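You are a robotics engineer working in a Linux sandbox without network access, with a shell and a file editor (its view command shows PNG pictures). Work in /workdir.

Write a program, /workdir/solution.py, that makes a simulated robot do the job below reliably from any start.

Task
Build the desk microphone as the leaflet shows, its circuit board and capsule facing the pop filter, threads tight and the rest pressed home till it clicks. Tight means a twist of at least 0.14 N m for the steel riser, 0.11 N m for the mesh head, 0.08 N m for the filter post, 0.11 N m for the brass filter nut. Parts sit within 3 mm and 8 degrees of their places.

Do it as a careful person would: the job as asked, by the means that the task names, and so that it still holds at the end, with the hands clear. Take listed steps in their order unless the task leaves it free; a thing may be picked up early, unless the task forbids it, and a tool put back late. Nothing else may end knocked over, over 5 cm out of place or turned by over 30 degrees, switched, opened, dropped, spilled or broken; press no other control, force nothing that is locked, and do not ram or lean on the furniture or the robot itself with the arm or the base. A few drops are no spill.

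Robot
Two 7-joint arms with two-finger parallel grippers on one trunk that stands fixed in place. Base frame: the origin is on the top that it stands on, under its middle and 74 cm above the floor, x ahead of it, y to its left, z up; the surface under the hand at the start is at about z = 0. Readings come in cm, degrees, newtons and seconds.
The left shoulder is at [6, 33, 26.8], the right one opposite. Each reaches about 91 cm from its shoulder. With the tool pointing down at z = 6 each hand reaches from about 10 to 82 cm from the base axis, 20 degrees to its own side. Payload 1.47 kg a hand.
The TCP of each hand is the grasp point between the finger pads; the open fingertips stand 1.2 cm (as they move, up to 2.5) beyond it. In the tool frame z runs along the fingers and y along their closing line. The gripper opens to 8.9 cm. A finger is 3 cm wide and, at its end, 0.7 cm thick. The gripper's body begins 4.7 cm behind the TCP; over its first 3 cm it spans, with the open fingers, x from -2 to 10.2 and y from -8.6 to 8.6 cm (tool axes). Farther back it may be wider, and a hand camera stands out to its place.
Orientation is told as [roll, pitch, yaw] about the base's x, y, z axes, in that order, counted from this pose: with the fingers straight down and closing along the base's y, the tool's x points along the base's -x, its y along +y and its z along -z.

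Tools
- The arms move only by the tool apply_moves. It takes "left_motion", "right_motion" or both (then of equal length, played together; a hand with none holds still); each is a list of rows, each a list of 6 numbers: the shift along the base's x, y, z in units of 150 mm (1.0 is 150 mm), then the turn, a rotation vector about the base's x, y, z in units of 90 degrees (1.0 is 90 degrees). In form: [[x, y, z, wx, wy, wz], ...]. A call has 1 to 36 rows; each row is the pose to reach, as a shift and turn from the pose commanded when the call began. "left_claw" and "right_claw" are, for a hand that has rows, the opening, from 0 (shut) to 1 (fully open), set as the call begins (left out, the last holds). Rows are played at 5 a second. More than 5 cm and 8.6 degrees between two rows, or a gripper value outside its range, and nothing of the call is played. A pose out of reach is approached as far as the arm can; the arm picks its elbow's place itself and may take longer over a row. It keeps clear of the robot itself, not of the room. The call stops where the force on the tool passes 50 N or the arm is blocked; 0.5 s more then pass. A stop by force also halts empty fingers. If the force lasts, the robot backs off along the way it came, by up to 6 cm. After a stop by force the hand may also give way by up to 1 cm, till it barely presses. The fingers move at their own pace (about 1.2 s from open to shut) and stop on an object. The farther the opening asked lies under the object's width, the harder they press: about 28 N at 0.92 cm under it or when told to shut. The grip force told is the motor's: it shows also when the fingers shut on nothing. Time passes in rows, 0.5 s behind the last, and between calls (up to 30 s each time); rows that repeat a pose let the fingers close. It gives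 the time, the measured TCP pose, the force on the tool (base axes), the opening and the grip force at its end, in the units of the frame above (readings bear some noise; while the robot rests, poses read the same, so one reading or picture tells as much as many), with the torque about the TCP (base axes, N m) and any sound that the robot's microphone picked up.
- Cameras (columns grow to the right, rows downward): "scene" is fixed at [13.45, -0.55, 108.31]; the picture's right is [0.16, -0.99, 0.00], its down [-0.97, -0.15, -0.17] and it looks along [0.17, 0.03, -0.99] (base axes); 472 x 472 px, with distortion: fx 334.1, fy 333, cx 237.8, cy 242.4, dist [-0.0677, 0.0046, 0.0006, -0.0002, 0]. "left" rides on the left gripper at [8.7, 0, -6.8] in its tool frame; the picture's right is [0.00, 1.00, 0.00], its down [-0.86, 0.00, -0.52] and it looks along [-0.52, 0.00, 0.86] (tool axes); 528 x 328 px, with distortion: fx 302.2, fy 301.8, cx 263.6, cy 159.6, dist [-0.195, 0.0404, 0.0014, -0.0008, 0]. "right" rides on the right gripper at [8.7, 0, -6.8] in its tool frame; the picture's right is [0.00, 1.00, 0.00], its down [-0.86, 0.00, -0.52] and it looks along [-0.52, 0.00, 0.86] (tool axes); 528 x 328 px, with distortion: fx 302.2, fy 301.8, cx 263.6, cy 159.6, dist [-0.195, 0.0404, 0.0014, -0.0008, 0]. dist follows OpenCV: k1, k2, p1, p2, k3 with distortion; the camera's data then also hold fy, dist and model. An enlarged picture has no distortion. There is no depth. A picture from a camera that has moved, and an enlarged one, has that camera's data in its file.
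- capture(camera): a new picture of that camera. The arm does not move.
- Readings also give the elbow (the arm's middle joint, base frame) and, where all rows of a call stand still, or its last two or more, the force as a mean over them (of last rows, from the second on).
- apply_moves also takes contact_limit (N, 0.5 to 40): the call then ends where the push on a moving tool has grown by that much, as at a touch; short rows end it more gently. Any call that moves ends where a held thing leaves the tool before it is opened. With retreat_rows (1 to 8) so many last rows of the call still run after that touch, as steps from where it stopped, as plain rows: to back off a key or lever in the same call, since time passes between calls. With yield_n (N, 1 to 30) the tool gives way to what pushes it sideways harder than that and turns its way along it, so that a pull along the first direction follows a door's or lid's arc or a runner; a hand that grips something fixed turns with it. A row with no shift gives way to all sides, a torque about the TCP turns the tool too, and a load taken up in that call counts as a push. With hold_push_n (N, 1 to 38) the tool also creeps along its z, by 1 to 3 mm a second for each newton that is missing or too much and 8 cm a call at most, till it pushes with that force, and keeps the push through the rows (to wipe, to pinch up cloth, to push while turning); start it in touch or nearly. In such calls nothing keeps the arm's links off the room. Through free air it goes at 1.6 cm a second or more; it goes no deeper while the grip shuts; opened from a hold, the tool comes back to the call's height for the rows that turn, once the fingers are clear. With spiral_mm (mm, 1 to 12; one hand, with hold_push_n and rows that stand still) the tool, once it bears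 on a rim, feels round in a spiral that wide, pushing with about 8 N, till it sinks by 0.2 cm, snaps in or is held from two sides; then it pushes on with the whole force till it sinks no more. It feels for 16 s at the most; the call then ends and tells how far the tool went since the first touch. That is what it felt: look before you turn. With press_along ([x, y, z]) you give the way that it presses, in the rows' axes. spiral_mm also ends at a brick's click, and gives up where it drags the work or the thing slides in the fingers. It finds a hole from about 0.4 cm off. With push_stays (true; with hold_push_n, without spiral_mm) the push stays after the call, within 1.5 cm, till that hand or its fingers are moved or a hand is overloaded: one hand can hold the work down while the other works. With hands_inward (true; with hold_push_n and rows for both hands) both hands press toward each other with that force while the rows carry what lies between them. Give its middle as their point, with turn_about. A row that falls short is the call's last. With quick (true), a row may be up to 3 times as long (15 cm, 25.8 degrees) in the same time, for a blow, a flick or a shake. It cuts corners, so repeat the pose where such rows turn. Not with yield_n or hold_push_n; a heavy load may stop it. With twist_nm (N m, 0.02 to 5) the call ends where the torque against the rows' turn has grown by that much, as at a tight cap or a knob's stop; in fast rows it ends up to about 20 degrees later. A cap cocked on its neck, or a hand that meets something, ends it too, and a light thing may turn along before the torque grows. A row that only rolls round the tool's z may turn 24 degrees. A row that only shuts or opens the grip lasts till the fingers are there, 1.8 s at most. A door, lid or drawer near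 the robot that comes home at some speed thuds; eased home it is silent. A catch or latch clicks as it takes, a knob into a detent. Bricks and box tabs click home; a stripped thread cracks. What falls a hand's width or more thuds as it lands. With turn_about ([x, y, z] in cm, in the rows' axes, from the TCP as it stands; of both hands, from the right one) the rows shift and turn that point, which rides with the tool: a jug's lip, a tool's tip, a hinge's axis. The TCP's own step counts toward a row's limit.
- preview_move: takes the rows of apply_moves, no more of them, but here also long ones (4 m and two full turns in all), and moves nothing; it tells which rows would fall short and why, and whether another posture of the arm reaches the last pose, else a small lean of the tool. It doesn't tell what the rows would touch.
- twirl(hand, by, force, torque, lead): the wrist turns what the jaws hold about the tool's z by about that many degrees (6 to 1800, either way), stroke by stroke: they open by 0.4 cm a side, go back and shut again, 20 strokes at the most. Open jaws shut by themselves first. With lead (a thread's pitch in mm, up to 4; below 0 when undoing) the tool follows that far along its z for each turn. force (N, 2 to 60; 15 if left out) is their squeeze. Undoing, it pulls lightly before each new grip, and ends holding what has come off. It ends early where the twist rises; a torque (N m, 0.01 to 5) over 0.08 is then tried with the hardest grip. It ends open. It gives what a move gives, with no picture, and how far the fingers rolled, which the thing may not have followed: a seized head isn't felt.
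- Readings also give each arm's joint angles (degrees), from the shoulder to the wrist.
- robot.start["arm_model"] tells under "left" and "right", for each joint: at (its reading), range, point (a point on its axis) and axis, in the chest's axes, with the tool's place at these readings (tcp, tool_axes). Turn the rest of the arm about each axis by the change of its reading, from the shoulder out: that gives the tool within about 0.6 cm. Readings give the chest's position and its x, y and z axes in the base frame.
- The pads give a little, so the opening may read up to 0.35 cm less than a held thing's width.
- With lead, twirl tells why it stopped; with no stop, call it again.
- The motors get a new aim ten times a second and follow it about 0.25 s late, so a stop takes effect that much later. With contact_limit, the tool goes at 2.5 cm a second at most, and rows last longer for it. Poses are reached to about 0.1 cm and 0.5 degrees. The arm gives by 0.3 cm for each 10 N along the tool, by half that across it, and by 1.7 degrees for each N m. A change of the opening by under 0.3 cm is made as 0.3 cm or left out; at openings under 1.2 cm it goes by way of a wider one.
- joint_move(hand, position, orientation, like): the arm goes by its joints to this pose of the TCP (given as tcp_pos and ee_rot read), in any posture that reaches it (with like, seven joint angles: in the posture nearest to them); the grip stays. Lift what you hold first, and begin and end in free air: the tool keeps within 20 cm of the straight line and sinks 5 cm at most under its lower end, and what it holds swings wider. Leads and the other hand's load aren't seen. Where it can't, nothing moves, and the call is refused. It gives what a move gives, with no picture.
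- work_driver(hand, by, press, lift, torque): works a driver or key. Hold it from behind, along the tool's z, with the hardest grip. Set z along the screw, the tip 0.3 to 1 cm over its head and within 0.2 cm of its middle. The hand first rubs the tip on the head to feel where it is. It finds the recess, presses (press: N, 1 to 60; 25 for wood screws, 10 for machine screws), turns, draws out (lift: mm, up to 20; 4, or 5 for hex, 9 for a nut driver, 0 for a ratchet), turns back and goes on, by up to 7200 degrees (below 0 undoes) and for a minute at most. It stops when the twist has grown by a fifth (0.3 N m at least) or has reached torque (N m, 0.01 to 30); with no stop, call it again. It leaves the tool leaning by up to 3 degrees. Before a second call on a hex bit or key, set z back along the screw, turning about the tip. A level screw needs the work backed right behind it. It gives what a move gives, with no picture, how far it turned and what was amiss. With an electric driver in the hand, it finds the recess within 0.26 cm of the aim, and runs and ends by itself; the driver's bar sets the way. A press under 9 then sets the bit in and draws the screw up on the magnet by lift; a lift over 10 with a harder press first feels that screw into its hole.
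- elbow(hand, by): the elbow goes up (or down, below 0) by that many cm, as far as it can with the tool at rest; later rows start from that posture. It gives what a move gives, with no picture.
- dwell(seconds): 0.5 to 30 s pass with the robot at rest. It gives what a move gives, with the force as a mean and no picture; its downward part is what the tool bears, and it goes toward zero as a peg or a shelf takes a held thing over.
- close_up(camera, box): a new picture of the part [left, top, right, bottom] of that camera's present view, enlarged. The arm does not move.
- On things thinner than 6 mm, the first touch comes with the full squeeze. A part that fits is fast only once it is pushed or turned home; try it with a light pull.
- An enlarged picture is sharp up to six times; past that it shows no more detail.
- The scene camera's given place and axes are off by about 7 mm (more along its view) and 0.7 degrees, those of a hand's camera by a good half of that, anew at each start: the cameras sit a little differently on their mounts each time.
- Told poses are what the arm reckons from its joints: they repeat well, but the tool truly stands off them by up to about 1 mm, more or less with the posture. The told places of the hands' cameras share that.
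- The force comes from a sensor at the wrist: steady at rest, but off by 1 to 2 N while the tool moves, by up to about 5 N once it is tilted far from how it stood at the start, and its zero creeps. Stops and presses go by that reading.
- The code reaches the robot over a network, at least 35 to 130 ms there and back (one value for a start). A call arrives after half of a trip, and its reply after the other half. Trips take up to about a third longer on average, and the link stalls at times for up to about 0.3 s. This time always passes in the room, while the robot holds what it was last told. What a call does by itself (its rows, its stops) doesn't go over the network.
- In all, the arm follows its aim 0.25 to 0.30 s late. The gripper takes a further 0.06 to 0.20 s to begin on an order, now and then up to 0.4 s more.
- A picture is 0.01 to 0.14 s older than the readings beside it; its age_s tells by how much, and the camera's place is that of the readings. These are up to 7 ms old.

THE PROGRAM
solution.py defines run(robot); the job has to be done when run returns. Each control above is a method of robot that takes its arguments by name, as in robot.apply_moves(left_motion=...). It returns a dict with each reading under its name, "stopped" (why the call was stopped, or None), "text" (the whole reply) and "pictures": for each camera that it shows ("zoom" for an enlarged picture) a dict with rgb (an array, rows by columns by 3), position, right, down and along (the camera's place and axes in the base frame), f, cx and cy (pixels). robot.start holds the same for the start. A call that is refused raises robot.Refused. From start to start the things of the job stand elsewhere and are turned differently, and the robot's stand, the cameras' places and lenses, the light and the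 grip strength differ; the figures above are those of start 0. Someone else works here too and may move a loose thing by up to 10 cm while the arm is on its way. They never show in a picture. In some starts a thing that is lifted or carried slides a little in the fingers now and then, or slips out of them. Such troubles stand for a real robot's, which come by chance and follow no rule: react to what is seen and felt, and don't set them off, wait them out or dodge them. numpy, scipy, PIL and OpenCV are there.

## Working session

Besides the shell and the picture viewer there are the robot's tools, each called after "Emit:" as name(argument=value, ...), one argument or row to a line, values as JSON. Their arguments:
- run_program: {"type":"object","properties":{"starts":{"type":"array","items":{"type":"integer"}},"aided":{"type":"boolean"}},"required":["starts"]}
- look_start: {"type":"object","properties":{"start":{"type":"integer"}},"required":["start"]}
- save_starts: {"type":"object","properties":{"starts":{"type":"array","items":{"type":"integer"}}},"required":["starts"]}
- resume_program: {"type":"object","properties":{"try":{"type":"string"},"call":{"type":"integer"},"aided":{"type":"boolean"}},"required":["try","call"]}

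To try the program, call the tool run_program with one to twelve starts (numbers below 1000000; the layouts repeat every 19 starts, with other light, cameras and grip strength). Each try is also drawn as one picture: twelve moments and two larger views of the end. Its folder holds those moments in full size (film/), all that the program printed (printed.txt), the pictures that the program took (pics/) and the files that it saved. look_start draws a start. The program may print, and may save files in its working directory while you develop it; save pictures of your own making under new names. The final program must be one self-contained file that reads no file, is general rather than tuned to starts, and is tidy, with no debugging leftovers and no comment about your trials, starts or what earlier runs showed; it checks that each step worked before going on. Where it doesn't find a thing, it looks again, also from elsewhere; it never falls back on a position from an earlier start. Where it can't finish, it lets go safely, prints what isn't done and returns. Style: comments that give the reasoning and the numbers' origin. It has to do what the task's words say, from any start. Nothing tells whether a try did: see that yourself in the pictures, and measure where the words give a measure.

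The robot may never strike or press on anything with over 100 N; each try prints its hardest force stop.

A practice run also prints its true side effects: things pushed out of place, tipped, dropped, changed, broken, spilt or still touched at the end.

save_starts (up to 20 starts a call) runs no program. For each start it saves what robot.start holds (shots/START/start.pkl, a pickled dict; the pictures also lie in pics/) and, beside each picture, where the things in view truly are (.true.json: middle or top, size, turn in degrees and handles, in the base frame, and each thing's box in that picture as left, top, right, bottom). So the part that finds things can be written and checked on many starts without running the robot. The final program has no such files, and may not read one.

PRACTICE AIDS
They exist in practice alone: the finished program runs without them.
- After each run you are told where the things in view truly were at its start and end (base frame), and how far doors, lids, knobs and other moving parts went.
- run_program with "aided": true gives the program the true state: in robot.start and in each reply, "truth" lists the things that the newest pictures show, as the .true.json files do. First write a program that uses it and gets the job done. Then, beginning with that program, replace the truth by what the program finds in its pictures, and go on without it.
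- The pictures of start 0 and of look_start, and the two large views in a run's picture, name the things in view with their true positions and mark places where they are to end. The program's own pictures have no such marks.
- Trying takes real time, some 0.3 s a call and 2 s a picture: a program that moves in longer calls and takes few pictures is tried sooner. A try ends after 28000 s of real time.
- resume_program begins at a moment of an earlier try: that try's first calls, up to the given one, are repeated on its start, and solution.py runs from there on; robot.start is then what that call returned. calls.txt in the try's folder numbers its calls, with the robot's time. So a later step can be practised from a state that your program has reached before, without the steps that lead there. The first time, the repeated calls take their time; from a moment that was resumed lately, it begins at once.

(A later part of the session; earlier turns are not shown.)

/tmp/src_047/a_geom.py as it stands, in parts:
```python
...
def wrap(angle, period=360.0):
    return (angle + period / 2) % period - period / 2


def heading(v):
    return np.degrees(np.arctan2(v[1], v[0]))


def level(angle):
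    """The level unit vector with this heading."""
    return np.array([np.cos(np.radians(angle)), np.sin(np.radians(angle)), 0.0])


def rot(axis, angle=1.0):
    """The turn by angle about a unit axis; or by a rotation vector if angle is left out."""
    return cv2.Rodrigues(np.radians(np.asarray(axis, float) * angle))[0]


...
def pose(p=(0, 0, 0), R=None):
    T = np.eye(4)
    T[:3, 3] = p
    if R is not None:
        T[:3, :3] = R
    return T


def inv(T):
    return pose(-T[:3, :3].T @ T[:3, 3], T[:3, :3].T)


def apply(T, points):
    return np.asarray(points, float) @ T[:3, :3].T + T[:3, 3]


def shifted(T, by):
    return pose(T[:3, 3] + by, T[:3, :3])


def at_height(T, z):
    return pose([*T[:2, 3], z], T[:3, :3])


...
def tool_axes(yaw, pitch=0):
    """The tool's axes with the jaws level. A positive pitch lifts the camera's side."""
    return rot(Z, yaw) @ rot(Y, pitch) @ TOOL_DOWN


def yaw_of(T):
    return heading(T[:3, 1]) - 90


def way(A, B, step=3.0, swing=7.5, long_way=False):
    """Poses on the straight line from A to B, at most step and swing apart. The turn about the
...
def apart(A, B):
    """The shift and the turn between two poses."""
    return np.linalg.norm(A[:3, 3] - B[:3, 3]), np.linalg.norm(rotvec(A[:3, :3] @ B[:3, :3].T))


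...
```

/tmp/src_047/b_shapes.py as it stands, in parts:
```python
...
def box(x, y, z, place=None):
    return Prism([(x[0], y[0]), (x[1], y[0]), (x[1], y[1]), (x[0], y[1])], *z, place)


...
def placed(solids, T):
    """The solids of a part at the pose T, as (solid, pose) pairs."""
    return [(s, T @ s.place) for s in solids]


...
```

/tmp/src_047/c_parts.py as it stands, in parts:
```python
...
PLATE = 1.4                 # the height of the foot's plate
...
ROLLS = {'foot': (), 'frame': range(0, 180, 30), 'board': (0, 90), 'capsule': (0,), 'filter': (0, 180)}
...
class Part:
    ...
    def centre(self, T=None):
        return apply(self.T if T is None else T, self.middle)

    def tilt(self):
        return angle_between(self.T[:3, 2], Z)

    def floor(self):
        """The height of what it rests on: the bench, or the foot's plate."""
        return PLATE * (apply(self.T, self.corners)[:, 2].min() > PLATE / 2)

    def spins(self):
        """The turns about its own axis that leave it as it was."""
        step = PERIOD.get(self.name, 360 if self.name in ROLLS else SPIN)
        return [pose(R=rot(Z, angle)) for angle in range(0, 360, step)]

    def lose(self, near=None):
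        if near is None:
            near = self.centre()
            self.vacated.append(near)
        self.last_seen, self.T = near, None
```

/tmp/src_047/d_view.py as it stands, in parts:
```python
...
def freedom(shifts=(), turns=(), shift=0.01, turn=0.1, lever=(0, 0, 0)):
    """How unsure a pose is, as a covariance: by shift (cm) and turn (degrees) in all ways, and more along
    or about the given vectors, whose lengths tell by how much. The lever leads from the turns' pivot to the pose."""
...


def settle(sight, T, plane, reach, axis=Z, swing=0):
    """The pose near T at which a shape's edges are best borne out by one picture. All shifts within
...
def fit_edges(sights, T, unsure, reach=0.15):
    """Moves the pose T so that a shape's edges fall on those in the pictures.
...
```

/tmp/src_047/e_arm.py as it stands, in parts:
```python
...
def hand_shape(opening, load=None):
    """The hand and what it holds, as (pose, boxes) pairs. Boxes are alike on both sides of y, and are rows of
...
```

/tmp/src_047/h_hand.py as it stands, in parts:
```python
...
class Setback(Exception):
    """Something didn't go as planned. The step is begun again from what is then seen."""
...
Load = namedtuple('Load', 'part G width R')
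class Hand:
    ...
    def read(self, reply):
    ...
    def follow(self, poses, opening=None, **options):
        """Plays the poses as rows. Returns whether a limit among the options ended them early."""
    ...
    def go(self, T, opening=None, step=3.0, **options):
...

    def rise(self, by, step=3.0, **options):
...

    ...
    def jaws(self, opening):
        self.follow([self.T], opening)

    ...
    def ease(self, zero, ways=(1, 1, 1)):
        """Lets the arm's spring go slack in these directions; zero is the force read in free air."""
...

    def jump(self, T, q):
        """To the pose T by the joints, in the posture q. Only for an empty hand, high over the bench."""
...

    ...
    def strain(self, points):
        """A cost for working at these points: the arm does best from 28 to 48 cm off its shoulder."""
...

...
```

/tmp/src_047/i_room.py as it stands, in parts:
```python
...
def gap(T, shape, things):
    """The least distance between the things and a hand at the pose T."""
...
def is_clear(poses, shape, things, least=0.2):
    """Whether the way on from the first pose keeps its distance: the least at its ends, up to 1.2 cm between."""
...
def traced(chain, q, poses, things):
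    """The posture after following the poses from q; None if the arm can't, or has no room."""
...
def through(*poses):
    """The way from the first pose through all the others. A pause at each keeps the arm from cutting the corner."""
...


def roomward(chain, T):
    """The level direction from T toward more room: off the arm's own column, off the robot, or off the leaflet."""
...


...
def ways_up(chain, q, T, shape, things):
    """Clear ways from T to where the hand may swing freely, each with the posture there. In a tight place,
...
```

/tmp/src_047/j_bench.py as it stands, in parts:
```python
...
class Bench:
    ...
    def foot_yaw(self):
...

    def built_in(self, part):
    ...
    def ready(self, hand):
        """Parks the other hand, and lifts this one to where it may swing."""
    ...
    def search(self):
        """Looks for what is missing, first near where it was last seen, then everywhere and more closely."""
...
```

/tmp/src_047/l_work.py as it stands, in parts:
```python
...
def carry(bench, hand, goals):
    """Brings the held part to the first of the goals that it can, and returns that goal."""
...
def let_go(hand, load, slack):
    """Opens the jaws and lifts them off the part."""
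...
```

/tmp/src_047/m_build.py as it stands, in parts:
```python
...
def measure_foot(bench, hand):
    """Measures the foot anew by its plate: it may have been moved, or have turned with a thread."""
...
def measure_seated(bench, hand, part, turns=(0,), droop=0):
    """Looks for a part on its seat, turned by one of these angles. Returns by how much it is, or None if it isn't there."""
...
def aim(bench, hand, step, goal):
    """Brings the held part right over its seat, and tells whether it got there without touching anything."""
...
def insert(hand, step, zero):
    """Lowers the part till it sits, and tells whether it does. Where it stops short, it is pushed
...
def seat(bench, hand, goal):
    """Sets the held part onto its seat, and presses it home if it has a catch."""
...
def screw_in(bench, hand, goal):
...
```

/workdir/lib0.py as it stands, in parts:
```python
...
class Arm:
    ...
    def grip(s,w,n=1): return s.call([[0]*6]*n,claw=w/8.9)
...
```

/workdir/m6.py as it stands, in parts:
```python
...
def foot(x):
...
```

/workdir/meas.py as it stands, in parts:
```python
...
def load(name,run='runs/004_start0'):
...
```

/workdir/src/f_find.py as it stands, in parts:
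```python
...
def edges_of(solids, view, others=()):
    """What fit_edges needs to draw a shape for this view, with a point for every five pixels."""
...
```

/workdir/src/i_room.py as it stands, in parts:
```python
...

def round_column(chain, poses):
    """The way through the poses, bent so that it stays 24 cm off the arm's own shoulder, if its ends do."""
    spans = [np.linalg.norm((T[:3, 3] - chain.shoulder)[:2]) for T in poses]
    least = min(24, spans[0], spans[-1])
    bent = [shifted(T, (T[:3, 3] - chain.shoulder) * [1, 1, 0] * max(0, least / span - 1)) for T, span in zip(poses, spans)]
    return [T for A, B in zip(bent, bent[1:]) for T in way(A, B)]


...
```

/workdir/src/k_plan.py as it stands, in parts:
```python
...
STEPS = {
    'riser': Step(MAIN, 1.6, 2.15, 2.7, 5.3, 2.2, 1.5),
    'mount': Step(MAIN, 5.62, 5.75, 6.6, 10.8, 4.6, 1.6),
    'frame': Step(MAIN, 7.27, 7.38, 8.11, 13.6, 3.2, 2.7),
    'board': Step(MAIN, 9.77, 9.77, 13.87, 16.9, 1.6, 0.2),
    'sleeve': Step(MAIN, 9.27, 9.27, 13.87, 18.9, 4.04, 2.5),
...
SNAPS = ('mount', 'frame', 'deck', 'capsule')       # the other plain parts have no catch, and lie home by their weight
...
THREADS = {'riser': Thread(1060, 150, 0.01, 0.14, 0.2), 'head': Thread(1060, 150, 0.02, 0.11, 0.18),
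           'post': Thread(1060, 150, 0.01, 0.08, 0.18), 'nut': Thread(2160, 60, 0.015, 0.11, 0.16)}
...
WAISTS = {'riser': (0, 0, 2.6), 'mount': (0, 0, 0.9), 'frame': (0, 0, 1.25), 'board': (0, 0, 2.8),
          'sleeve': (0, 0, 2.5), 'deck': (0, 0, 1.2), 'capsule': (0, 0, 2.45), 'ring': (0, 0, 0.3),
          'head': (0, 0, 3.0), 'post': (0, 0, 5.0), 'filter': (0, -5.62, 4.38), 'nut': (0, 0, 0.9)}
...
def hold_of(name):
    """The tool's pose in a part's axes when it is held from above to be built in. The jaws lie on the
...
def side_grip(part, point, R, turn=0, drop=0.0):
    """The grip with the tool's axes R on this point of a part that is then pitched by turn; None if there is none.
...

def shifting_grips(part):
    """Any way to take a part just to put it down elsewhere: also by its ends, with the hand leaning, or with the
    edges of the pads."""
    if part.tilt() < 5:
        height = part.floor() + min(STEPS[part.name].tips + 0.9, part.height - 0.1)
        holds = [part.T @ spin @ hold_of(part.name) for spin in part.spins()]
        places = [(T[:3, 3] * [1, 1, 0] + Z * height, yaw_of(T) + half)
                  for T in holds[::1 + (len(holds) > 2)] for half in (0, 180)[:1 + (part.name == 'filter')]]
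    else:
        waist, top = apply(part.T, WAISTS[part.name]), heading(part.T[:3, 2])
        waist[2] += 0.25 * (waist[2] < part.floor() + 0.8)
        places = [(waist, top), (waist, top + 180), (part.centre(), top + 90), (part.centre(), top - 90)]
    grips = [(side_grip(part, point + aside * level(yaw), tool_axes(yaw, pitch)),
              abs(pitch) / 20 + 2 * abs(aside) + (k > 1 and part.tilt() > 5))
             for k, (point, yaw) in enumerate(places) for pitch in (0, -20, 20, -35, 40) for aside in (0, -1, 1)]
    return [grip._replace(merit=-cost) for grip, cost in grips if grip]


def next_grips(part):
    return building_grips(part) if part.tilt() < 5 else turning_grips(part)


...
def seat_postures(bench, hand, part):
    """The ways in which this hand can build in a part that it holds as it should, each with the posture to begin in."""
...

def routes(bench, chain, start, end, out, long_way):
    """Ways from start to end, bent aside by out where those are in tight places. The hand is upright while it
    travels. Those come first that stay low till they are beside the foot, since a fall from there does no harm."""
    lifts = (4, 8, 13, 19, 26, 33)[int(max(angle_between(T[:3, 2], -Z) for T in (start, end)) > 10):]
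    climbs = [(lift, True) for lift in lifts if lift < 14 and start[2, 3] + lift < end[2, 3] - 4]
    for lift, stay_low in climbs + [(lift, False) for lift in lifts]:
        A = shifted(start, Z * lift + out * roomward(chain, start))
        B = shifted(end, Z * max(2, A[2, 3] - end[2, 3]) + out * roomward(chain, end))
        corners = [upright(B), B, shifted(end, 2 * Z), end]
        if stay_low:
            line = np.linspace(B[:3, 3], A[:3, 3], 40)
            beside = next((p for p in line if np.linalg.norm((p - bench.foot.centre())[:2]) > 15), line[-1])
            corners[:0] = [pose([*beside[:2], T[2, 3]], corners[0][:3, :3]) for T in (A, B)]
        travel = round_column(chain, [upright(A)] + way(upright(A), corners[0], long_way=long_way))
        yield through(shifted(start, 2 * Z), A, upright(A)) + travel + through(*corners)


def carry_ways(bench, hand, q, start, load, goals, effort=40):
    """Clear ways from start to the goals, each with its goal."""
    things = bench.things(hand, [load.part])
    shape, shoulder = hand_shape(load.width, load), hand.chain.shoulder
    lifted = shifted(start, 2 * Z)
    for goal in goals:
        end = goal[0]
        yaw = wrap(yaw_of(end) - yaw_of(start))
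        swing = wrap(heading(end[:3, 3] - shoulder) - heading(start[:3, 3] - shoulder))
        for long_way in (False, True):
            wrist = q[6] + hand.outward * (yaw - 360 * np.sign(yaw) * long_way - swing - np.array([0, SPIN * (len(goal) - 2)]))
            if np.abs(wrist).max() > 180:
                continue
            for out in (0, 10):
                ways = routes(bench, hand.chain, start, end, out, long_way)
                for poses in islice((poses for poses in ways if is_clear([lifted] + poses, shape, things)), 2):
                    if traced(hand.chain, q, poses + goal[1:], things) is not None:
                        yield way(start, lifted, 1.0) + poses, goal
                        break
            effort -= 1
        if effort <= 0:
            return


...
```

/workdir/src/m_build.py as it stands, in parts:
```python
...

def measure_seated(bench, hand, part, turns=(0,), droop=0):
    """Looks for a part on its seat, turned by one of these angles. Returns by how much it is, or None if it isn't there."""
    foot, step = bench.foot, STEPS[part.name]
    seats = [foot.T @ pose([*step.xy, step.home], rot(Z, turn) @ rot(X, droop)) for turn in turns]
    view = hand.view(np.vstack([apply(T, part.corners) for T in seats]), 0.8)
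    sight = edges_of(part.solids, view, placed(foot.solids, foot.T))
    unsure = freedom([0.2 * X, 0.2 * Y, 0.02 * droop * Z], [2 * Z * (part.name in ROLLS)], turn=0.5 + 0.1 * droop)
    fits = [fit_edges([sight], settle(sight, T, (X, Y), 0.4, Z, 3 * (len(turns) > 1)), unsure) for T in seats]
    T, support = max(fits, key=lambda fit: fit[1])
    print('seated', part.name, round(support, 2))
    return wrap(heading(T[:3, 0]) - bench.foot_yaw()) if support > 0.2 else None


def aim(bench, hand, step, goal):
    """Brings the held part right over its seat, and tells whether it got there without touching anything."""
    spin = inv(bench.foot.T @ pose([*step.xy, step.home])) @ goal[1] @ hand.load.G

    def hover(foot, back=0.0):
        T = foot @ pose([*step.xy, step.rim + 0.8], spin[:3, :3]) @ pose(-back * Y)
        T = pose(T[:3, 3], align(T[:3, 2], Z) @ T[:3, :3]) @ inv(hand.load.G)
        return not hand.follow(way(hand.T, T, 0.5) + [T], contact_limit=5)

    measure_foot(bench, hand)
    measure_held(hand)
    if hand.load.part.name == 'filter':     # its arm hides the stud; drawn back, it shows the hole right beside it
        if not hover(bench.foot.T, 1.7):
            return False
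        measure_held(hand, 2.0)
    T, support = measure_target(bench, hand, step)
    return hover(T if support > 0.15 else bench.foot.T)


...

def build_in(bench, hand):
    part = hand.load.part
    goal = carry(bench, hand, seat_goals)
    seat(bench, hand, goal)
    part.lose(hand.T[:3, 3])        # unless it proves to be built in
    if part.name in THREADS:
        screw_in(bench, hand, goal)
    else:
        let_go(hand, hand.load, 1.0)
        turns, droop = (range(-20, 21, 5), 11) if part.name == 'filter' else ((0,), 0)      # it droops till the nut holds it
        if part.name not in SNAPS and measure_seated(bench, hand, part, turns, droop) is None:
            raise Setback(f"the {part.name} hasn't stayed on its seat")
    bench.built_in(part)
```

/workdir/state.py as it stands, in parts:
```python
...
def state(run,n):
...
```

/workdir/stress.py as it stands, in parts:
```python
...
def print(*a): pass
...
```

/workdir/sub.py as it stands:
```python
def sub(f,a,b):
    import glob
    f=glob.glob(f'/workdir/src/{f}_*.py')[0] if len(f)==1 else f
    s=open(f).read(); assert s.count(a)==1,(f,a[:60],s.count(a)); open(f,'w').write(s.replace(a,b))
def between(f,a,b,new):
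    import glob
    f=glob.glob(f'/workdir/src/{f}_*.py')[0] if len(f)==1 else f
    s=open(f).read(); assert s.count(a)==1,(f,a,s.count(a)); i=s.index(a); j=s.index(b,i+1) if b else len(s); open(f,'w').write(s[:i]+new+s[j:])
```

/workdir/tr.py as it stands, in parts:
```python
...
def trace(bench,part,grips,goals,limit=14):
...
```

```bash
cd /workdir && grep -h LANDED runs/047_*/log.txt | python3 -c "
import sys,re
for l in sys.stdin:
    m=re.search(r'LANDED (\w+) .* tilt (\d+) foot frame \[(.*?)\] belief (.*)',l)
    p=[float(x) for x in m[3].split()]
    if -8<p[0]<12 and -7.5<p[1]<9.5: print(m[1],m[2],p,m[4])
"; grep -n LANDED runs/047_start44/log.txt | tail -1 | cut -c1-40; cat > /tmp/t.py <<'E'
from tr import *
for run,n,name in (('047_start46',612,'sleeve'),('047_start44',9999,'board')):
    b=state(run,n)
    p=[p for p in b.loose if p.name==name][0]
    print(p.centre(), p.tilt(), b.foot.centre(), b.foot_yaw(), (inv(b.foot.T)@p.T)[:3,3])
    trace(b,p,next_grips,seat_goals if p.tilt()<5 else bench_goals,3)
    trace(b,p,shifting_grips,bench_goals,5)
E
OMP_NUM_THREADS=1 timeout 500 python3 -c "import sys; sys.path.insert(0,'.'); exec(open('/tmp/t.py').read())"
```

```text
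mount 0 [0.0, 0.0, 7.0] [-0.45  0.09 -4.36] tilt 180.0/0
frame 0 [-0.0, -0.0, 10.7] [19.71  6.28 -8.75] tilt 90.0/0 yaw 84.4
riser 0 [2.0, -1.7, 4.1] [ 22.6  -16.96  -3.  ] tilt 90.0/0
filter 17 [0.4, 8.1, 5.2] [-0.27 -0.21 -1.34] tilt 0.0/17 yaw 2.1
head 0 [-0.1, 0.0, 18.2] [ -5.08  -3.01 -14.05] tilt 0.1/0
board 0 [-3.1, -4.2, 3.6] [-0.09  0.03 -0.2 ] tilt 0.0/0 yaw -0.5
riser 0 [0.0, 0.0, 4.6] [ 0.01  0.15 -0.7 ] tilt 0.0/0
sleeve 0 [-5.1, -1.6, 4.1] [ 0.15  0.05 -0.2 ] tilt 0.0/0
mount 0 [-0.0, 0.0, 7.0] [-0.97  0.09 -4.35] tilt 180.0/0
mount 0 [-0.0, 0.1, 7.0] [-0.33 -0.77 -4.35] tilt 180.0/0
98:[365 655s] LANDED board [21.4, 14.1, 
[35.555 18.448  3.901] 0.004987441288668557 [36.044 11.113  1.347] -105.48060288130988 [-5.038 -1.429  1.415]
8 options [(0.7, 'r', -100, 0, 1), (0.7, 'l', -100, 0, 1), (0.5, 'r', -90, 0, 1), (0.5, 'l', -90, 0, 1), (0.4, 'r', -110, 0, 1), (0.4, 'l', -110, 0, 1), (0.2, 'r', -80, 0, 1), (0.2, 'l', -80, 0, 1)]
left yaw -100 lean 0 room 0.7 [ 26.  -8.  -0. 157.   0.  30. 106.] ['ok goals 30 carry False']
left yaw -90 lean 0 room 0.5 [ 26.  -8.  -0. 157.   0.  30. 116.] ['ok goals 30 carry False']
left yaw -110 lean 0 room 0.4 [ 26.  -8.  -0. 157.   0.  30.  96.] ['ok goals 30 carry False']
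49 options [(1.8, 'r', -100, 20, 1), (1.8, 'l', -100, 20, 1), (1.7, 'r', -80, 20, 1), (1.7, 'l', -80, 20, 1), (1.5, 'r', 100, 40, 0), (1.5, 'r', 80, 40, 0), (1.5, 'r', -80, 35, 0), (1.5, 'r', -100, 35, 0)]
left yaw -100 lean 20 room 1.2 [ 22.  -6.  -4. 158.  40.  31.  64.] ['ok goals 30 carry False', 'ok goals 30 carry False', 'ok goals 30 carry False']
left yaw -80 lean 20 room 1.0 [ 26.  -9.  -3. 163.  48.  22.  79.] ['ok goals 30 carry False', 'ok goals 30 carry False', 'ok goals 30 carry False']
left yaw -100 lean 35 room 1.1 [ 12.  -2.  -4. 155.  56.  43.  41.] ['ok goals 30 carry False', 'ok goals 30 carry False', 'ok goals 30 carry False']
right yaw -100 lean 20 room 1.2 [ 62.  53.   0.  65.  -6.  81. -16.] ['ok goals 30 carry False', 'ok goals 30 carry False', 'ok goals 30 carry False']
left yaw -120 lean 20 room 0.2 [ 20.  -3.  -3. 153.  32.  39.  50.] ['blocked', 'ok goals 30 carry False', 'blocked']
[21.307 14.13   3.4  ] 0.03128116244267913 [18.179  7.541  1.34 ] -161.56668490626214 [-3.152 -4.261  1.416]
0 options [(-1.9, 'r', 121, 0, 1), (-1.9, 'r', -59, 0, 1), (-1.9, 'l', 121, 0, 1), (-1.9, 'l', -59, 0, 0)]
0 options [(0.1, 'r', 121, 20, 1), (0.1, 'r', -59, 20, 1), (0.1, 'l', 121, 20, 0), (0.1, 'l', -59, 20, 0), (-0.1, 'r', 121, 20, 1), (-0.1, 'r', -59, 20, 1), (-0.1, 'l', 121, 20, 0), (-0.1, 'l', -59, 20, 0)]
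```

```bash
cd /workdir && grep -n 'PLATE\|roomward\|\.floor()' src/*.py | cut -c1-190; cat src/a_geom.py | sed -n 1,112p
```

```text
src/c_parts.py:6:PLATE = 1.4                 # the height of the foot's plate
src/c_parts.py:7:LETTERING = box((-0.1, 4.2), (-4.95, -3.5), (1.3, PLATE))       # the white name on it
src/c_parts.py:12:                   0.35, PLATE),
src/c_parts.py:108:        return PLATE * (apply(self.T, self.corners)[:, 2].min() > PLATE / 2)
src/i_room.py:107:def roomward(chain, T):
src/i_room.py:126:        bend = shifted(T, Z * np.clip(HIGH - T[2, 3], 0, up) + out * roomward(chain, T))
src/j_bench.py:196:        view, on_plate = hand.view(outline, 1.8), at[2] > PLATE / 2 and self.foot.T is not None
src/j_bench.py:218:            self.identify(hand, self.missing(), corners, self.foot.centre() * [1, 1, 0] + PLATE * Z, 9.0)
src/j_bench.py:223:        at = centre + (centre - eye[:3]) * (centre[2] - part.floor()) / (eye[2] - centre[2])    # the ground right behind it
src/k_plan.py:64:    floor = 1.2 * part.floor()      # the plate's height is less sure than the bench's
src/k_plan.py:84:    point[2] += 0.25 * (point[2] < part.floor() + 0.8)      # the rim of a flat disc is held in its upper half
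src/k_plan.py:105:        height = part.floor() + min(STEPS[part.name].tips + 0.9, part.height - 0.1)
src/k_plan.py:111:        waist[2] += 0.25 * (waist[2] < part.floor() + 0.8)
src/k_plan.py:195:        A = shifted(start, Z * lift + out * roomward(chain, start))
src/k_plan.py:196:        B = shifted(end, Z * max(2, A[2, 3] - end[2, 3]) + out * roomward(chain, end))
import copy
from collections import namedtuple
from contextlib import suppress
from itertools import islice, product

import cv2
import numpy as np
from scipy.ndimage import binary_dilation, binary_erosion
from scipy.spatial.distance import cdist
from scipy.spatial.transform import Rotation

# ======================================================================================
# Geometry. Lengths are in cm and angles in degrees; a pose is a 4 x 4 matrix.
# ======================================================================================
X, Y, Z = np.eye(3)
TOOL_DOWN = np.diag([-1.0, 1.0, -1.0])      # the tool's axes at [roll, pitch, yaw] = 0


def unit(v):
    v = np.asarray(v, float)
    return v / (np.linalg.norm(v, axis=-1, keepdims=True) + 1e-12)


def wrap(angle, period=360.0):
    return (angle + period / 2) % period - period / 2


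def heading(v):
    return np.degrees(np.arctan2(v[1], v[0]))


def level(angle):
    """The level unit vector with this heading."""
    return np.array([np.cos(np.radians(angle)), np.sin(np.radians(angle)), 0.0])


def rot(axis, angle=1.0):
    """The turn by angle about a unit axis; or by a rotation vector if angle is left out."""
    return cv2.Rodrigues(np.radians(np.asarray(axis, float) * angle))[0]


def rotvec(R):
    return Rotation.from_matrix(R[:3, :3]).as_rotvec(degrees=True)


def angle_between(a, b):
    return np.degrees(np.arccos(np.clip(unit(a) @ unit(b), -1, 1)))


def pose(p=(0, 0, 0), R=None):
    T = np.eye(4)
    T[:3, 3] = p
    if R is not None:
        T[:3, :3] = R
    return T


def inv(T):
    return pose(-T[:3, :3].T @ T[:3, 3], T[:3, :3].T)


def apply(T, points):
    return np.asarray(points, float) @ T[:3, :3].T + T[:3, 3]


def shifted(T, by):
    return pose(T[:3, 3] + by, T[:3, :3])


def at_height(T, z):
    return pose([*T[:2, 3], z], T[:3, :3])


def turned(T, R, about):
    """The pose T after the turn R about a point."""
    return pose(about + R @ (T[:3, 3] - about), R @ T[:3, :3])


def tool_axes(yaw, pitch=0):
    """The tool's axes with the jaws level. A positive pitch lifts the camera's side."""
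    return rot(Z, yaw) @ rot(Y, pitch) @ TOOL_DOWN


def yaw_of(T):
    return heading(T[:3, 1]) - 90


def way(A, B, step=3.0, swing=7.5, long_way=False):
    """Poses on the straight line from A to B, at most step and swing apart. The turn about the
    vertical is kept apart from the rest, so that level jaws stay level; it may go the long way round."""
    yaw = wrap(yaw_of(B) - yaw_of(A))
    yaw -= 360 * np.sign(yaw) * long_way
    rest, shift = rotvec((rot(Z, yaw) @ A[:3, :3]).T @ B[:3, :3]), B[:3, 3] - A[:3, 3]
    count = int(np.ceil(max(np.linalg.norm(shift) / step, (abs(yaw) + np.linalg.norm(rest)) / swing) - 1e-3))
    return [pose(A[:3, 3] + shift * s, rot(Z, yaw * s) @ A[:3, :3] @ rot(rest * s))
            for s in np.arange(1, count + 1) / max(count, 1)]


def apart(A, B):
    """The shift and the turn between two poses."""
    return np.linalg.norm(A[:3, 3] - B[:3, 3]), np.linalg.norm(rotvec(A[:3, :3] @ B[:3, :3].T))


def alike(A, B, shift, turn):
    return all(np.less(apart(A, B), (shift, turn)))


def align(a, b):
    """The smallest turn that takes direction a to direction b."""
    return rot(unit(np.cross(a, b)), angle_between(a, b))
```

```bash
cd /workdir && tail -32 runs/047_start39/log.txt | cut -c1-200
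```

```text
[476 823s]    inserted True in 3 calls; z 0.00 [-0.09  0.06 -0.01] tilt 0.2/2 yaw -0.5
[488 839s]    BUILT capsule [-0.1   0.1  -0.06] tilt 0.1/0 yaw -0.6
[488 839s] TAKE ring left next_grips at [53.4  6.7  2.5] yaw -190 lean 0 w 4.16/5.96
[498 852s]    confirm ring True 5 1.36 [ 0.1  -0.05  0.  ] tilt 0.0/0
[501 859s]    taken w 4.15 [ 0.03 -0.1  -0.01] tilt 0.4/0
[504 867s]    foot 0.55 [0.17 0.01 0.1 ] tilt 0.1/0 yaw 0.4
[505 867s]    held 0.73 [ 0.09  0.07 -0.02] tilt 0.3/1 -> [ 0.09  0.07 -0.01] tilt 0.6/1
[506 867s]    target 0.56 [0.02 0.1  0.05]
[512 884s]    inserted True in 4 calls; z 0.01 [0.04 0.06 0.02] tilt 0.3/0
[516 888s] ## seated ring 0.68
[516 888s]    BUILT ring [ 0.11  0.24 -0.08] tilt 0.1/0
[516 888s] TAKE head left next_grips at [ 45.8 -14.2   3. ] yaw -38 lean 30 w 4.06/5.86
[524 898s]    identify [ 70. -32.] None
[525 898s]    identify [ 70. -32.] None
[528 906s]    confirm head True 4 0.98 [-0.05  0.07  0.07] tilt 90.0/90
[531 915s]    taken w 4.08 [0.02 0.07 0.08] tilt 90.2/90
[540 936s]    put down ['[ 0.   -0.   -0.05] tilt 0.0/0[23. -3.  3.]']
[540 936s] TAKE head left next_grips at [23.  -3.   4.9] yaw -248 lean 0 w 4.00/5.80
[550 947s]    confirm head True 4 1.07 [ 0.03 -0.12  0.05] tilt 0.0/0
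[553 955s]    taken w 4.08 [ 0.03 -0.11  0.05] tilt 0.0/0
[555 960s] DROP head row 18 of 47 foot frame [-19.9   4.6  23. ]
[556 961s]    HEARD heard: thud build_in/carry
[559 967s] ## Setback: the head slipped out of the fingers.
[565 972s]    identify [35.  2.] head 0.91 [-0.17  0.46 -0.45] tilt 180.0/18
[565 972s] LANDED head [34.5, 2.3, 3.2] tilt 18 foot frame [-20.3   5.3   3.2] belief [-0.17  0.46 -0.45] tilt 180.0/18
[565 972s] TAKE filter left next_grips at [44.4  9.4  6.3] yaw 11 lean 0 w 0.56/2.36
[572 1011s]    confirm filter True 4 1.36 [-0.04  0.05  0.05] tilt 0.0/0 yaw -0.5
[575 1018s]    taken w 0.55 [-0.06  0.07  0.06] tilt 0.1/0 yaw -0.5
[583 1034s]    put down ['[ 0.1   0.   -0.04] tilt 0.0/0 yaw -0.5[20.  9.  4.]']
[583 1034s] ## Not done: there is no way to take the head.
[586 1071s] FINAL riser [-0.  -0.1 -0. ] t0; mount [-0.  -0.1  0. ] t0; frame [-0.  -0.1  0. ] t0 y0; board [ 0.1 -0.   0. ] t0 y0; sleeve [ 0.1 -0.   0. ] t0; deck [-0.  -0.1  0. ] t0; capsule [-0.  
[586 1071s] END real 1662 s cpu 278 s 129 views
```

```bash
cd /workdir && cat > /tmp/e.py <<'E'
from sub import *
sub('c','''PLATE = 1.4                 # the height of the foot's plate
LETTERING = box((-0.1, 4.2), (-4.95, -3.5), (1.3, PLATE))       # the white name on it''','''PLATE = 1.6                 # the height of the foot's plate; its rounded edge shows 0.2 lower
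LETTERING = box((-0.1, 4.2), (-4.95, -3.5), (1.3, PLATE))       # the white name on it''')
sub('c','''                   0.35, PLATE),''','''                   0.35, PLATE - 0.2),''')
sub('k','''    floor = 1.2 * part.floor()      # the plate's height is less sure than the bench's
    for axes, height in ((R, point[2] - floor), (pitch''','''    for axes, height in ((R, point[2] - part.floor()), (pitch''')
between('k','''def shifting_grips(part):''','''def next_grips''','''def shifting_grips(part):
    """Any way to take a part just to put it down elsewhere: also by its ends or its top, with the hand leaning,
    or with the edges of the pads."""
    if part.tilt() < 5:
        top = part.height - 0.1
        heights = sorted({min(STEPS[part.name].tips + 0.9, top), max(top - 0.7, min(1.5, top))})
        hold = part.T @ hold_of(part.name)
        places = [(hold[:3, 3] * [1, 1, 0] + Z * (part.floor() + height), yaw_of(hold) + turn, k + (turn % 180 == 90))
                  for k, height in enumerate(heights) for turn in range(0, 360, 90 if part.name in ROLLS else 20)]
    else:
        waist, top = apply(part.T, WAISTS[part.name]), heading(part.T[:3, 2])
        waist[2] += 0.25 * (waist[2] < part.floor() + 0.8)
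        places = [(waist, top, 0), (waist, top + 180, 0), (part.centre(), top + 90, 1), (part.centre(), top - 90, 1)]
    grips = [(side_grip(part, point + aside * level(yaw), tool_axes(yaw, pitch)), cost + abs(pitch) / 20 + 2 * abs(aside))
             for point, yaw, cost in places for pitch in (0, -20, 20, -35, 40) for aside in (0, -1, 1)]
    return [grip._replace(merit=-cost) for grip, cost in grips if grip]


''')
sub('k','''def routes(bench, chain, start, end, out, long_way):
    """Ways from start to end, bent aside by out where those are in tight places.''','''def routes(bench, chain, start, end, bends, long_way):
    """Ways from start to end, bent aside by the two bends where those are in tight places.''')
sub('k','''Z * lift + out * roomward(chain, start))''','''Z * lift + bends[0])''')
sub('k','''A[2, 3] - end[2, 3]) + out * roomward(chain, end))''','''A[2, 3] - end[2, 3]) + bends[1])''')
sub('k','''    lifted = shifted(start, 2 * Z)
    for goal in goals:
        end = goal[0]
''','''    lifted = shifted(start, 2 * Z)
    escapes = [9 * freest(lifted, shape, things)] if not is_clear(way(start, shifted(start, 12 * Z), 2), shape, things) else []
    for goal in goals:
        end = goal[0]
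        aside = [10 * roomward(hand.chain, T) for T in (start, end)]
''')
sub('k','''            for out in (0, 10):
                ways = routes(bench, hand.chain, start, end, out, long_way)''','''            for bends in [(0, 0), aside, *product(escapes, (0, aside[1]))]:
                ways = routes(bench, hand.chain, start, end, bends, long_way)''')
sub('i','''def round_column(''','''def freest(T, shape, things):
    """The level direction in which a hand that rises from T soonest gets room."""
    return max(map(level, range(0, 360, 20)),
               key=lambda out: sum(gap(shifted(T, far * (out + 0.3 * Z)), shape, things) / far for far in (1, 2.5, 6)))


def round_column(''')
E
python3 -c "import sys; sys.path.insert(0,'.'); exec(open('/tmp/e.py').read())"; cat > /tmp/t.py <<'E'
from tr import *
for run,n,name in (('047_start46',612,'sleeve'),('047_start44',9999,'board'),('047_start39',9999,'head'),('047_start39',9999,'post')):
    b=state(run,n)
    p=[p for p in b.loose if p.name==name][0]
    if p.floor(): p.T[2,3]=1.6
    print(name,p.centre(), p.tilt(), b.foot.centre(), b.foot_yaw(), (inv(b.foot.T)@p.T)[:3,3])
    t0=time.time()
    trace(b,p,next_grips,seat_goals if p.tilt()<5 else bench_goals,2)
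    trace(b,p,shifting_grips,bench_goals,3); print(time.time()-t0)
E
OMP_NUM_THREADS=1 timeout 500 python3 -c "import sys; sys.path.insert(0,'.'); exec(open('/tmp/t.py').read())"
```

```text
sleeve [35.555 18.448  4.1  ] 0.004987441288668557 [36.044 11.113  1.347] -105.48060288130988 [-5.038 -1.429  1.614]
8 options [(0.7, 'r', -100, 0, 1), (0.7, 'l', -100, 0, 1), (0.6, 'r', -90, 0, 1), (0.6, 'l', -90, 0, 1), (0.4, 'r', -110, 0, 1), (0.4, 'l', -110, 0, 1), (0.3, 'r', -80, 0, 1), (0.3, 'l', -80, 0, 1)]
left yaw -100 lean 0 room 0.7 [ 26.  -8.  -0. 157.   0.  31. 106.] ['ok goals 30 carry True']
left yaw -90 lean 0 room 0.6 [ 26.  -8.  -0. 157.   0.  31. 116.] ['ok goals 30 carry True']
106 options [(2.0, 'r', -100, 20, 1), (2.0, 'l', -100, 20, 1), (1.8, 'r', -80, 20, 1), (1.8, 'l', -80, 20, 1), (1.7, 'r', 80, 40, 0), (1.7, 'r', -100, 35, 0), (1.7, 'r', -100, 20, 1), (1.7, 'l', 80, 40, 1)]
left yaw -100 lean 0 room 0.3 [ 26.  -7.  -0. 157.   0.  30. 106.] ['ok goals 30 carry True']
left yaw -100 lean 20 room 1.1 [ 22.  -7.  -4. 158.  39.  32.  64.] ['ok goals 30 carry True', 'ok goals 30 carry True', 'ok goals 30 carry True']
left yaw -80 lean 0 room 0.2 [ 26.  -7.  -0. 157.   0.  30. 126.] ['ok goals 30 carry True']
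11.69751238822937
board [21.307 14.13   3.6  ] 0.03128116244267913 [18.179  7.541  1.34 ] -161.56668490626214 [-3.152 -4.261  1.615]
0 options [(-1.9, 'r', 121, 0, 1), (-1.9, 'r', -59, 0, 1), (-1.9, 'l', 121, 0, 1), (-1.9, 'l', -59, 0, 0)]
24 options [(0.8, 'r', 121, 20, 1), (0.8, 'r', -59, 20, 1), (0.8, 'r', -149, 20, 1), (0.8, 'l', 121, 20, 0), (0.8, 'l', -59, 20, 0), (0.8, 'l', -149, 20, 1), (0.7, 'r', -149, 35, 1), (0.7, 'l', -149, 35, 1)]
right yaw -149 lean 35 room 0.3 [65. 42. -2. 88. 19. 81. 24.] ['blocked', 'ok goals 30 carry True', 'blocked']
right yaw -59 lean 20 room 0.3 [ 77.  31.   2. 105. -17.  60. -33.] ['blocked', 'ok goals 30 carry True', 'blocked']
left yaw -149 lean 35 room 0.3 [ 31.  -6.  -3. 161.  39.  52.  28.] ['blocked', 'ok goals 30 carry True', 'blocked']
2.8711721897125244
head [34.335  2.761  2.75 ] 179.99716186068565 [42.663 23.554  1.3  ] 80.39444370438159 [-19.997   5.736   5.527]
22 options [(1.5, 'r', -60, 35, 1), (1.5, 'l', -60, 35, 0), (1.4, 'r', -30, 35, 1), (1.4, 'r', -60, 30, 1), (1.4, 'l', -30, 35, 0), (1.4, 'l', -60, 30, 1), (1.3, 'r', -30, 30, 1), (1.3, 'r', -60, 24, 1)]
left yaw -60 lean 24 room 1.3 [ 53.  10.   4. 146.  98.   1.  78.] ['ok goals 30 carry True', 'ok goals 30 carry True', 'ok goals 30 carry True']
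left yaw -30 lean 24 room 1.2 [ 42.  10.  -3. 147. -94.   3. -78.] ['ok goals 30 carry True', 'ok goals 30 carry True', 'ok goals 30 carry True']
18 options [(1.3, 'r', -78, 35, 1), (1.3, 'l', -78, 35, 1), (1.2, 'r', -78, 20, 1), (1.2, 'l', -78, 20, 1), (1.1, 'r', 102, 40, 1), (1.1, 'l', 102, 40, 0), (0.7, 'r', -78, 35, 1), (0.7, 'l', -78, 35, 1)]
left yaw -78 lean 20 room 0.6 [ 48.   8.   3. 149.  62.  10.  92.] ['ok goals 30 carry True', 'ok goals 30 carry True', 'ok goals 30 carry True']
left yaw -78 lean 35 room 0.7 [ 49.   9.  -3. 148. 110.  20.  41.] ['ok goals 30 carry True', 'ok goals 30 carry True', 'ok goals 30 carry True']
left yaw -78 lean 20 room 1.2 [ 49.   7.   1. 150.  63.  10.  90.] ['ok goals 30 carry True', 'ok goals 30 carry True', 'ok goals 30 carry True']
35.932602882385254
post [37.126 -0.184  7.2  ] 0.007279594446147268 [42.663 23.554  1.3  ] 80.39444370438159 [-22.427   2.501   0.019]
68 options [(4.0, 'r', 170, 0, 1), (4.0, 'r', 160, 0, 1), (4.0, 'r', 150, 0, 1), (4.0, 'r', 140, 0, 1), (4.0, 'r', 130, 0, 1), (4.0, 'r', 120, 0, 1), (4.0, 'r', 110, 0, 1), (4.0, 'r', 100, 0, 1)]
left yaw -230 lean 0 room 4.0 [ 47.   5.   0. 129.  -0.  46.  -3.] ['ok goals 30 carry True']
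left yaw -220 lean 0 room 4.0 [ 47.   5.   0. 129.  -0.  46.   7.] ['ok goals 30 carry True']
1041 options [(4.0, 'r', 160, 40, 1), (4.0, 'r', 160, 40, 1), (4.0, 'r', 160, 40, 1), (4.0, 'r', 160, 35, 1), (4.0, 'r', 160, 35, 1), (4.0, 'r', 160, 35, 1), (4.0, 'r', 160, 35, 1), (4.0, 'r', 160, 20, 1)]
left yaw -220 lean 0 room 3.7 [ 47.   6.   0. 129.  -0.  45.   7.] ['ok goals 30 carry True']
left yaw -240 lean 0 room 3.6 [ 47.   6.   0. 129.  -0.  45. -13.] ['ok goals 30 carry True']
left yaw -200 lean 0 room 3.6 [ 47.   6.   0. 129.  -0.  45.  27.] ['ok goals 30 carry True']
17.876564979553223
```

```bash
cd /workdir && cat > /tmp/e.py <<'E'
from sub import *
sub('k','''    if part.tilt() < 5:
        top = part.height - 0.1''','''    if not 5 < part.tilt() < 175:
        top = part.height - 0.1''')
sub('k','''        places = [(hold[:3, 3] * [1, 1, 0] + Z * (part.floor() + height), yaw_of(hold) + turn, k + (turn % 180 == 90))
                  for k, height in enumerate(heights) for turn in range(0, 360, 90 if part.name in ROLLS else 20)]''','''        yaws = [(yaw_of(hold) + 90 * k, k % 2) for k in range(4)] if part.name in ROLLS else [(30 * k, 0) for k in range(12)]
        places = [(hold[:3, 3] * [1, 1, 0] + Z * (part.floor() + height), yaw, k + cost)
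                  for k, height in enumerate(heights) for yaw, cost in yaws]''')
between('m','''def measure_seated(''','''def aim(''','''def measure_seated(bench, hand, part, turns=(0,), droop=0):
    """Looks for a part on its seat, turned by one of these angles. Returns by how much it is, or None if it isn't there."""
    foot, step = bench.foot, STEPS[part.name]
    height = step.home if part in bench.seats else step.sits
    seats = [foot.T @ pose([*step.xy, height], rot(Z, turn) @ rot(X, droop)) for turn in turns]
    view = hand.view(np.vstack([apply(T, part.corners) for T in seats]), 0.8)
    sight = edges_of(part.solids, view, placed(foot.solids, foot.T))
    unsure = freedom([0.2 * X, 0.2 * Y, 0.02 * droop * Z], [2 * Z * (part.name in ROLLS)], turn=0.5 + 0.1 * droop)
    fits = [fit_edges([sight], settle(sight, T, (X, Y), 0.4, Z, 3 * (len(turns) > 1)), unsure) for T in seats]
    T, support = max(fits, key=lambda fit: fit[1])
    print('seated', part.name, round(support, 2))
    return wrap(heading(T[:3, 0]) - bench.foot_yaw()) * (part.name in ROLLS) if support > 0.2 else None


def measure_loose(bench, hand, part):
    """As measure_seated, for a part that only lies there. The filter droops till the nut holds it."""
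    turns = range(-20, 21, 5) if part.name in ROLLS and part.name != 'board' else (0,)
    return measure_seated(bench, hand, part, turns, 11 * (part.name == 'filter'))


''')
between('m','''def build_in(''',None,'''def make_fast(bench, hand, goal):
    """Finishes with a part that is held on its seat."""
    part = hand.load.part
    part.lose(hand.T[:3, 3])        # unless it proves to be built in
    if part.name in THREADS:
        screw_in(bench, hand, goal)
    else:
        let_go(hand, hand.load, 1.0)
        if part.name not in SNAPS and measure_loose(bench, hand, part) is None:
            raise Setback(f"the {part.name} hasn't stayed on its seat")
    bench.built_in(part)


def build_in(bench, hand):
    goal = carry(bench, hand, seat_goals)
    seat(bench, hand, goal)
    make_fast(bench, hand, goal)


def go_over_seat(bench, part):
    """Brings an empty hand over a part's seat. Returns the hand and its way to build the part in; None if there is none."""
    step = STEPS[part.name]
    for hand in sorted(bench.hands, key=lambda hand: hand.strain(bench.foot.T[:3, 3])):
        things = bench.things(hand)
        for goal, q in islice(seat_postures(bench, hand, part), 12):
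            eye = shifted(goal[1], Z * (step.rim - step.home + part.height - step.tips + 1))    # even if it sits on the rim
            q = traced(hand.chain, q, way(goal[0], eye), things)
            higher = q is not None and next(ways_up(hand.chain, q, eye, hand_shape(step.width + 1.6), things), None)
            if higher:
                descent = higher[0][::-1] + [eye]
                bench.ready(hand)
                hand.jump(descent[0], higher[1])
                hand.follow(descent[1:] + [eye], step.width + 1.6)
                return hand, goal
    return None


def resume_on_seat(bench, part):
    """A part that got away over its seat may be on it. If it is seen and felt there, it is built in from there."""
    hand, goal = go_over_seat(bench, part) or (None, None)
    if hand:
        measure_foot(bench, hand)
    turn = measure_loose(bench, hand, part) if hand else None
    if turn is None:
        return
    step, eye = STEPS[part.name], hand.T
    T = bench.foot.T @ pose([*step.xy, step.sits], rot(Z, turn))
    T = min((T @ spin for spin in part.spins()), key=lambda T: apart(T @ hold_of(part.name), eye)[1])
    grip = T @ hold_of(part.name)
    hand.go(at_height(grip, hand.height))
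    if not hand.go(grip, step=0.5, contact_limit=5):
        hand.jaws(0)
    if abs(hand.opening - step.width) > 0.3:
        hand.jaws(step.width + 1.6)
        return hand.follow(through(hand.T, at_height(hand.T, eye[2, 3]), eye))
    part.T, hand.load = T, Load(part, inv(hold_of(part.name)), hand.opening, T[:3, :3])
    zero = hand.force
    if hand.rise(1.0, step=0.12, contact_limit=5):      # it is fast already; the foot weighs more than twice that
        hand.ease(zero)
    else:
        hand.follow(way(hand.T, at_height(hand.T, goal[0][2, 3]), 0.5))
        hand.go(goal[0])
        seat(bench, hand, goal)
    make_fast(bench, hand, goal)


''') if False else None
E
cat sub.py; python3 -c "import sys; sys.path.insert(0,'.'); exec(open('/tmp/e.py').read())"; grep -h -B1 -A1 'seated' runs/044_*/log.txt | grep seated | awk '{print $5,$6}' | sort | awk '{a[$1]=a[$1]" "$2} END{for(k in a) print k,a[k]}' | cut -c1-200
```

```text
def sub(f,a,b):
    import glob
    f=glob.glob(f'/workdir/src/{f}_*.py')[0] if len(f)==1 else f
    s=open(f).read(); assert s.count(a)==1,(f,a[:60],s.count(a)); open(f,'w').write(s.replace(a,b))
def between(f,a,b,new):
    import glob
    f=glob.glob(f'/workdir/src/{f}_*.py')[0] if len(f)==1 else f
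    s=open(f).read(); assert s.count(a)==1,(f,a,s.count(a)); i=s.index(a); j=s.index(b,i+1) if b else len(s); open(f,'w').write(s[:i]+new+s[j:])
board  0.43 0.49 0.51 0.51 0.51 0.52 0.52 0.55 0.55 0.55 0.56 0.6
ring  0.59 0.63 0.65 0.67 0.68 0.68 0.68 0.69 0.7 0.72 0.73
filter  0.46 0.48 0.48 0.49 0.5 0.5 0.51 0.53 0.53 0.54 0.55 0.55 0.55 0.56 0.56 0.56 0.57 0.59 0.59 0.59 0.59 0.61 0.61 0.62 0.63 0.63 0.64 0.64 0.65 0.65 0.66 0.67 0.67 0.67 0.68 0.68 0.68 0.71 0.71
sleeve  0.7 0.7 0.72 0.74 0.76 0.77 0.77 0.77 0.79 0.8 0.8
```

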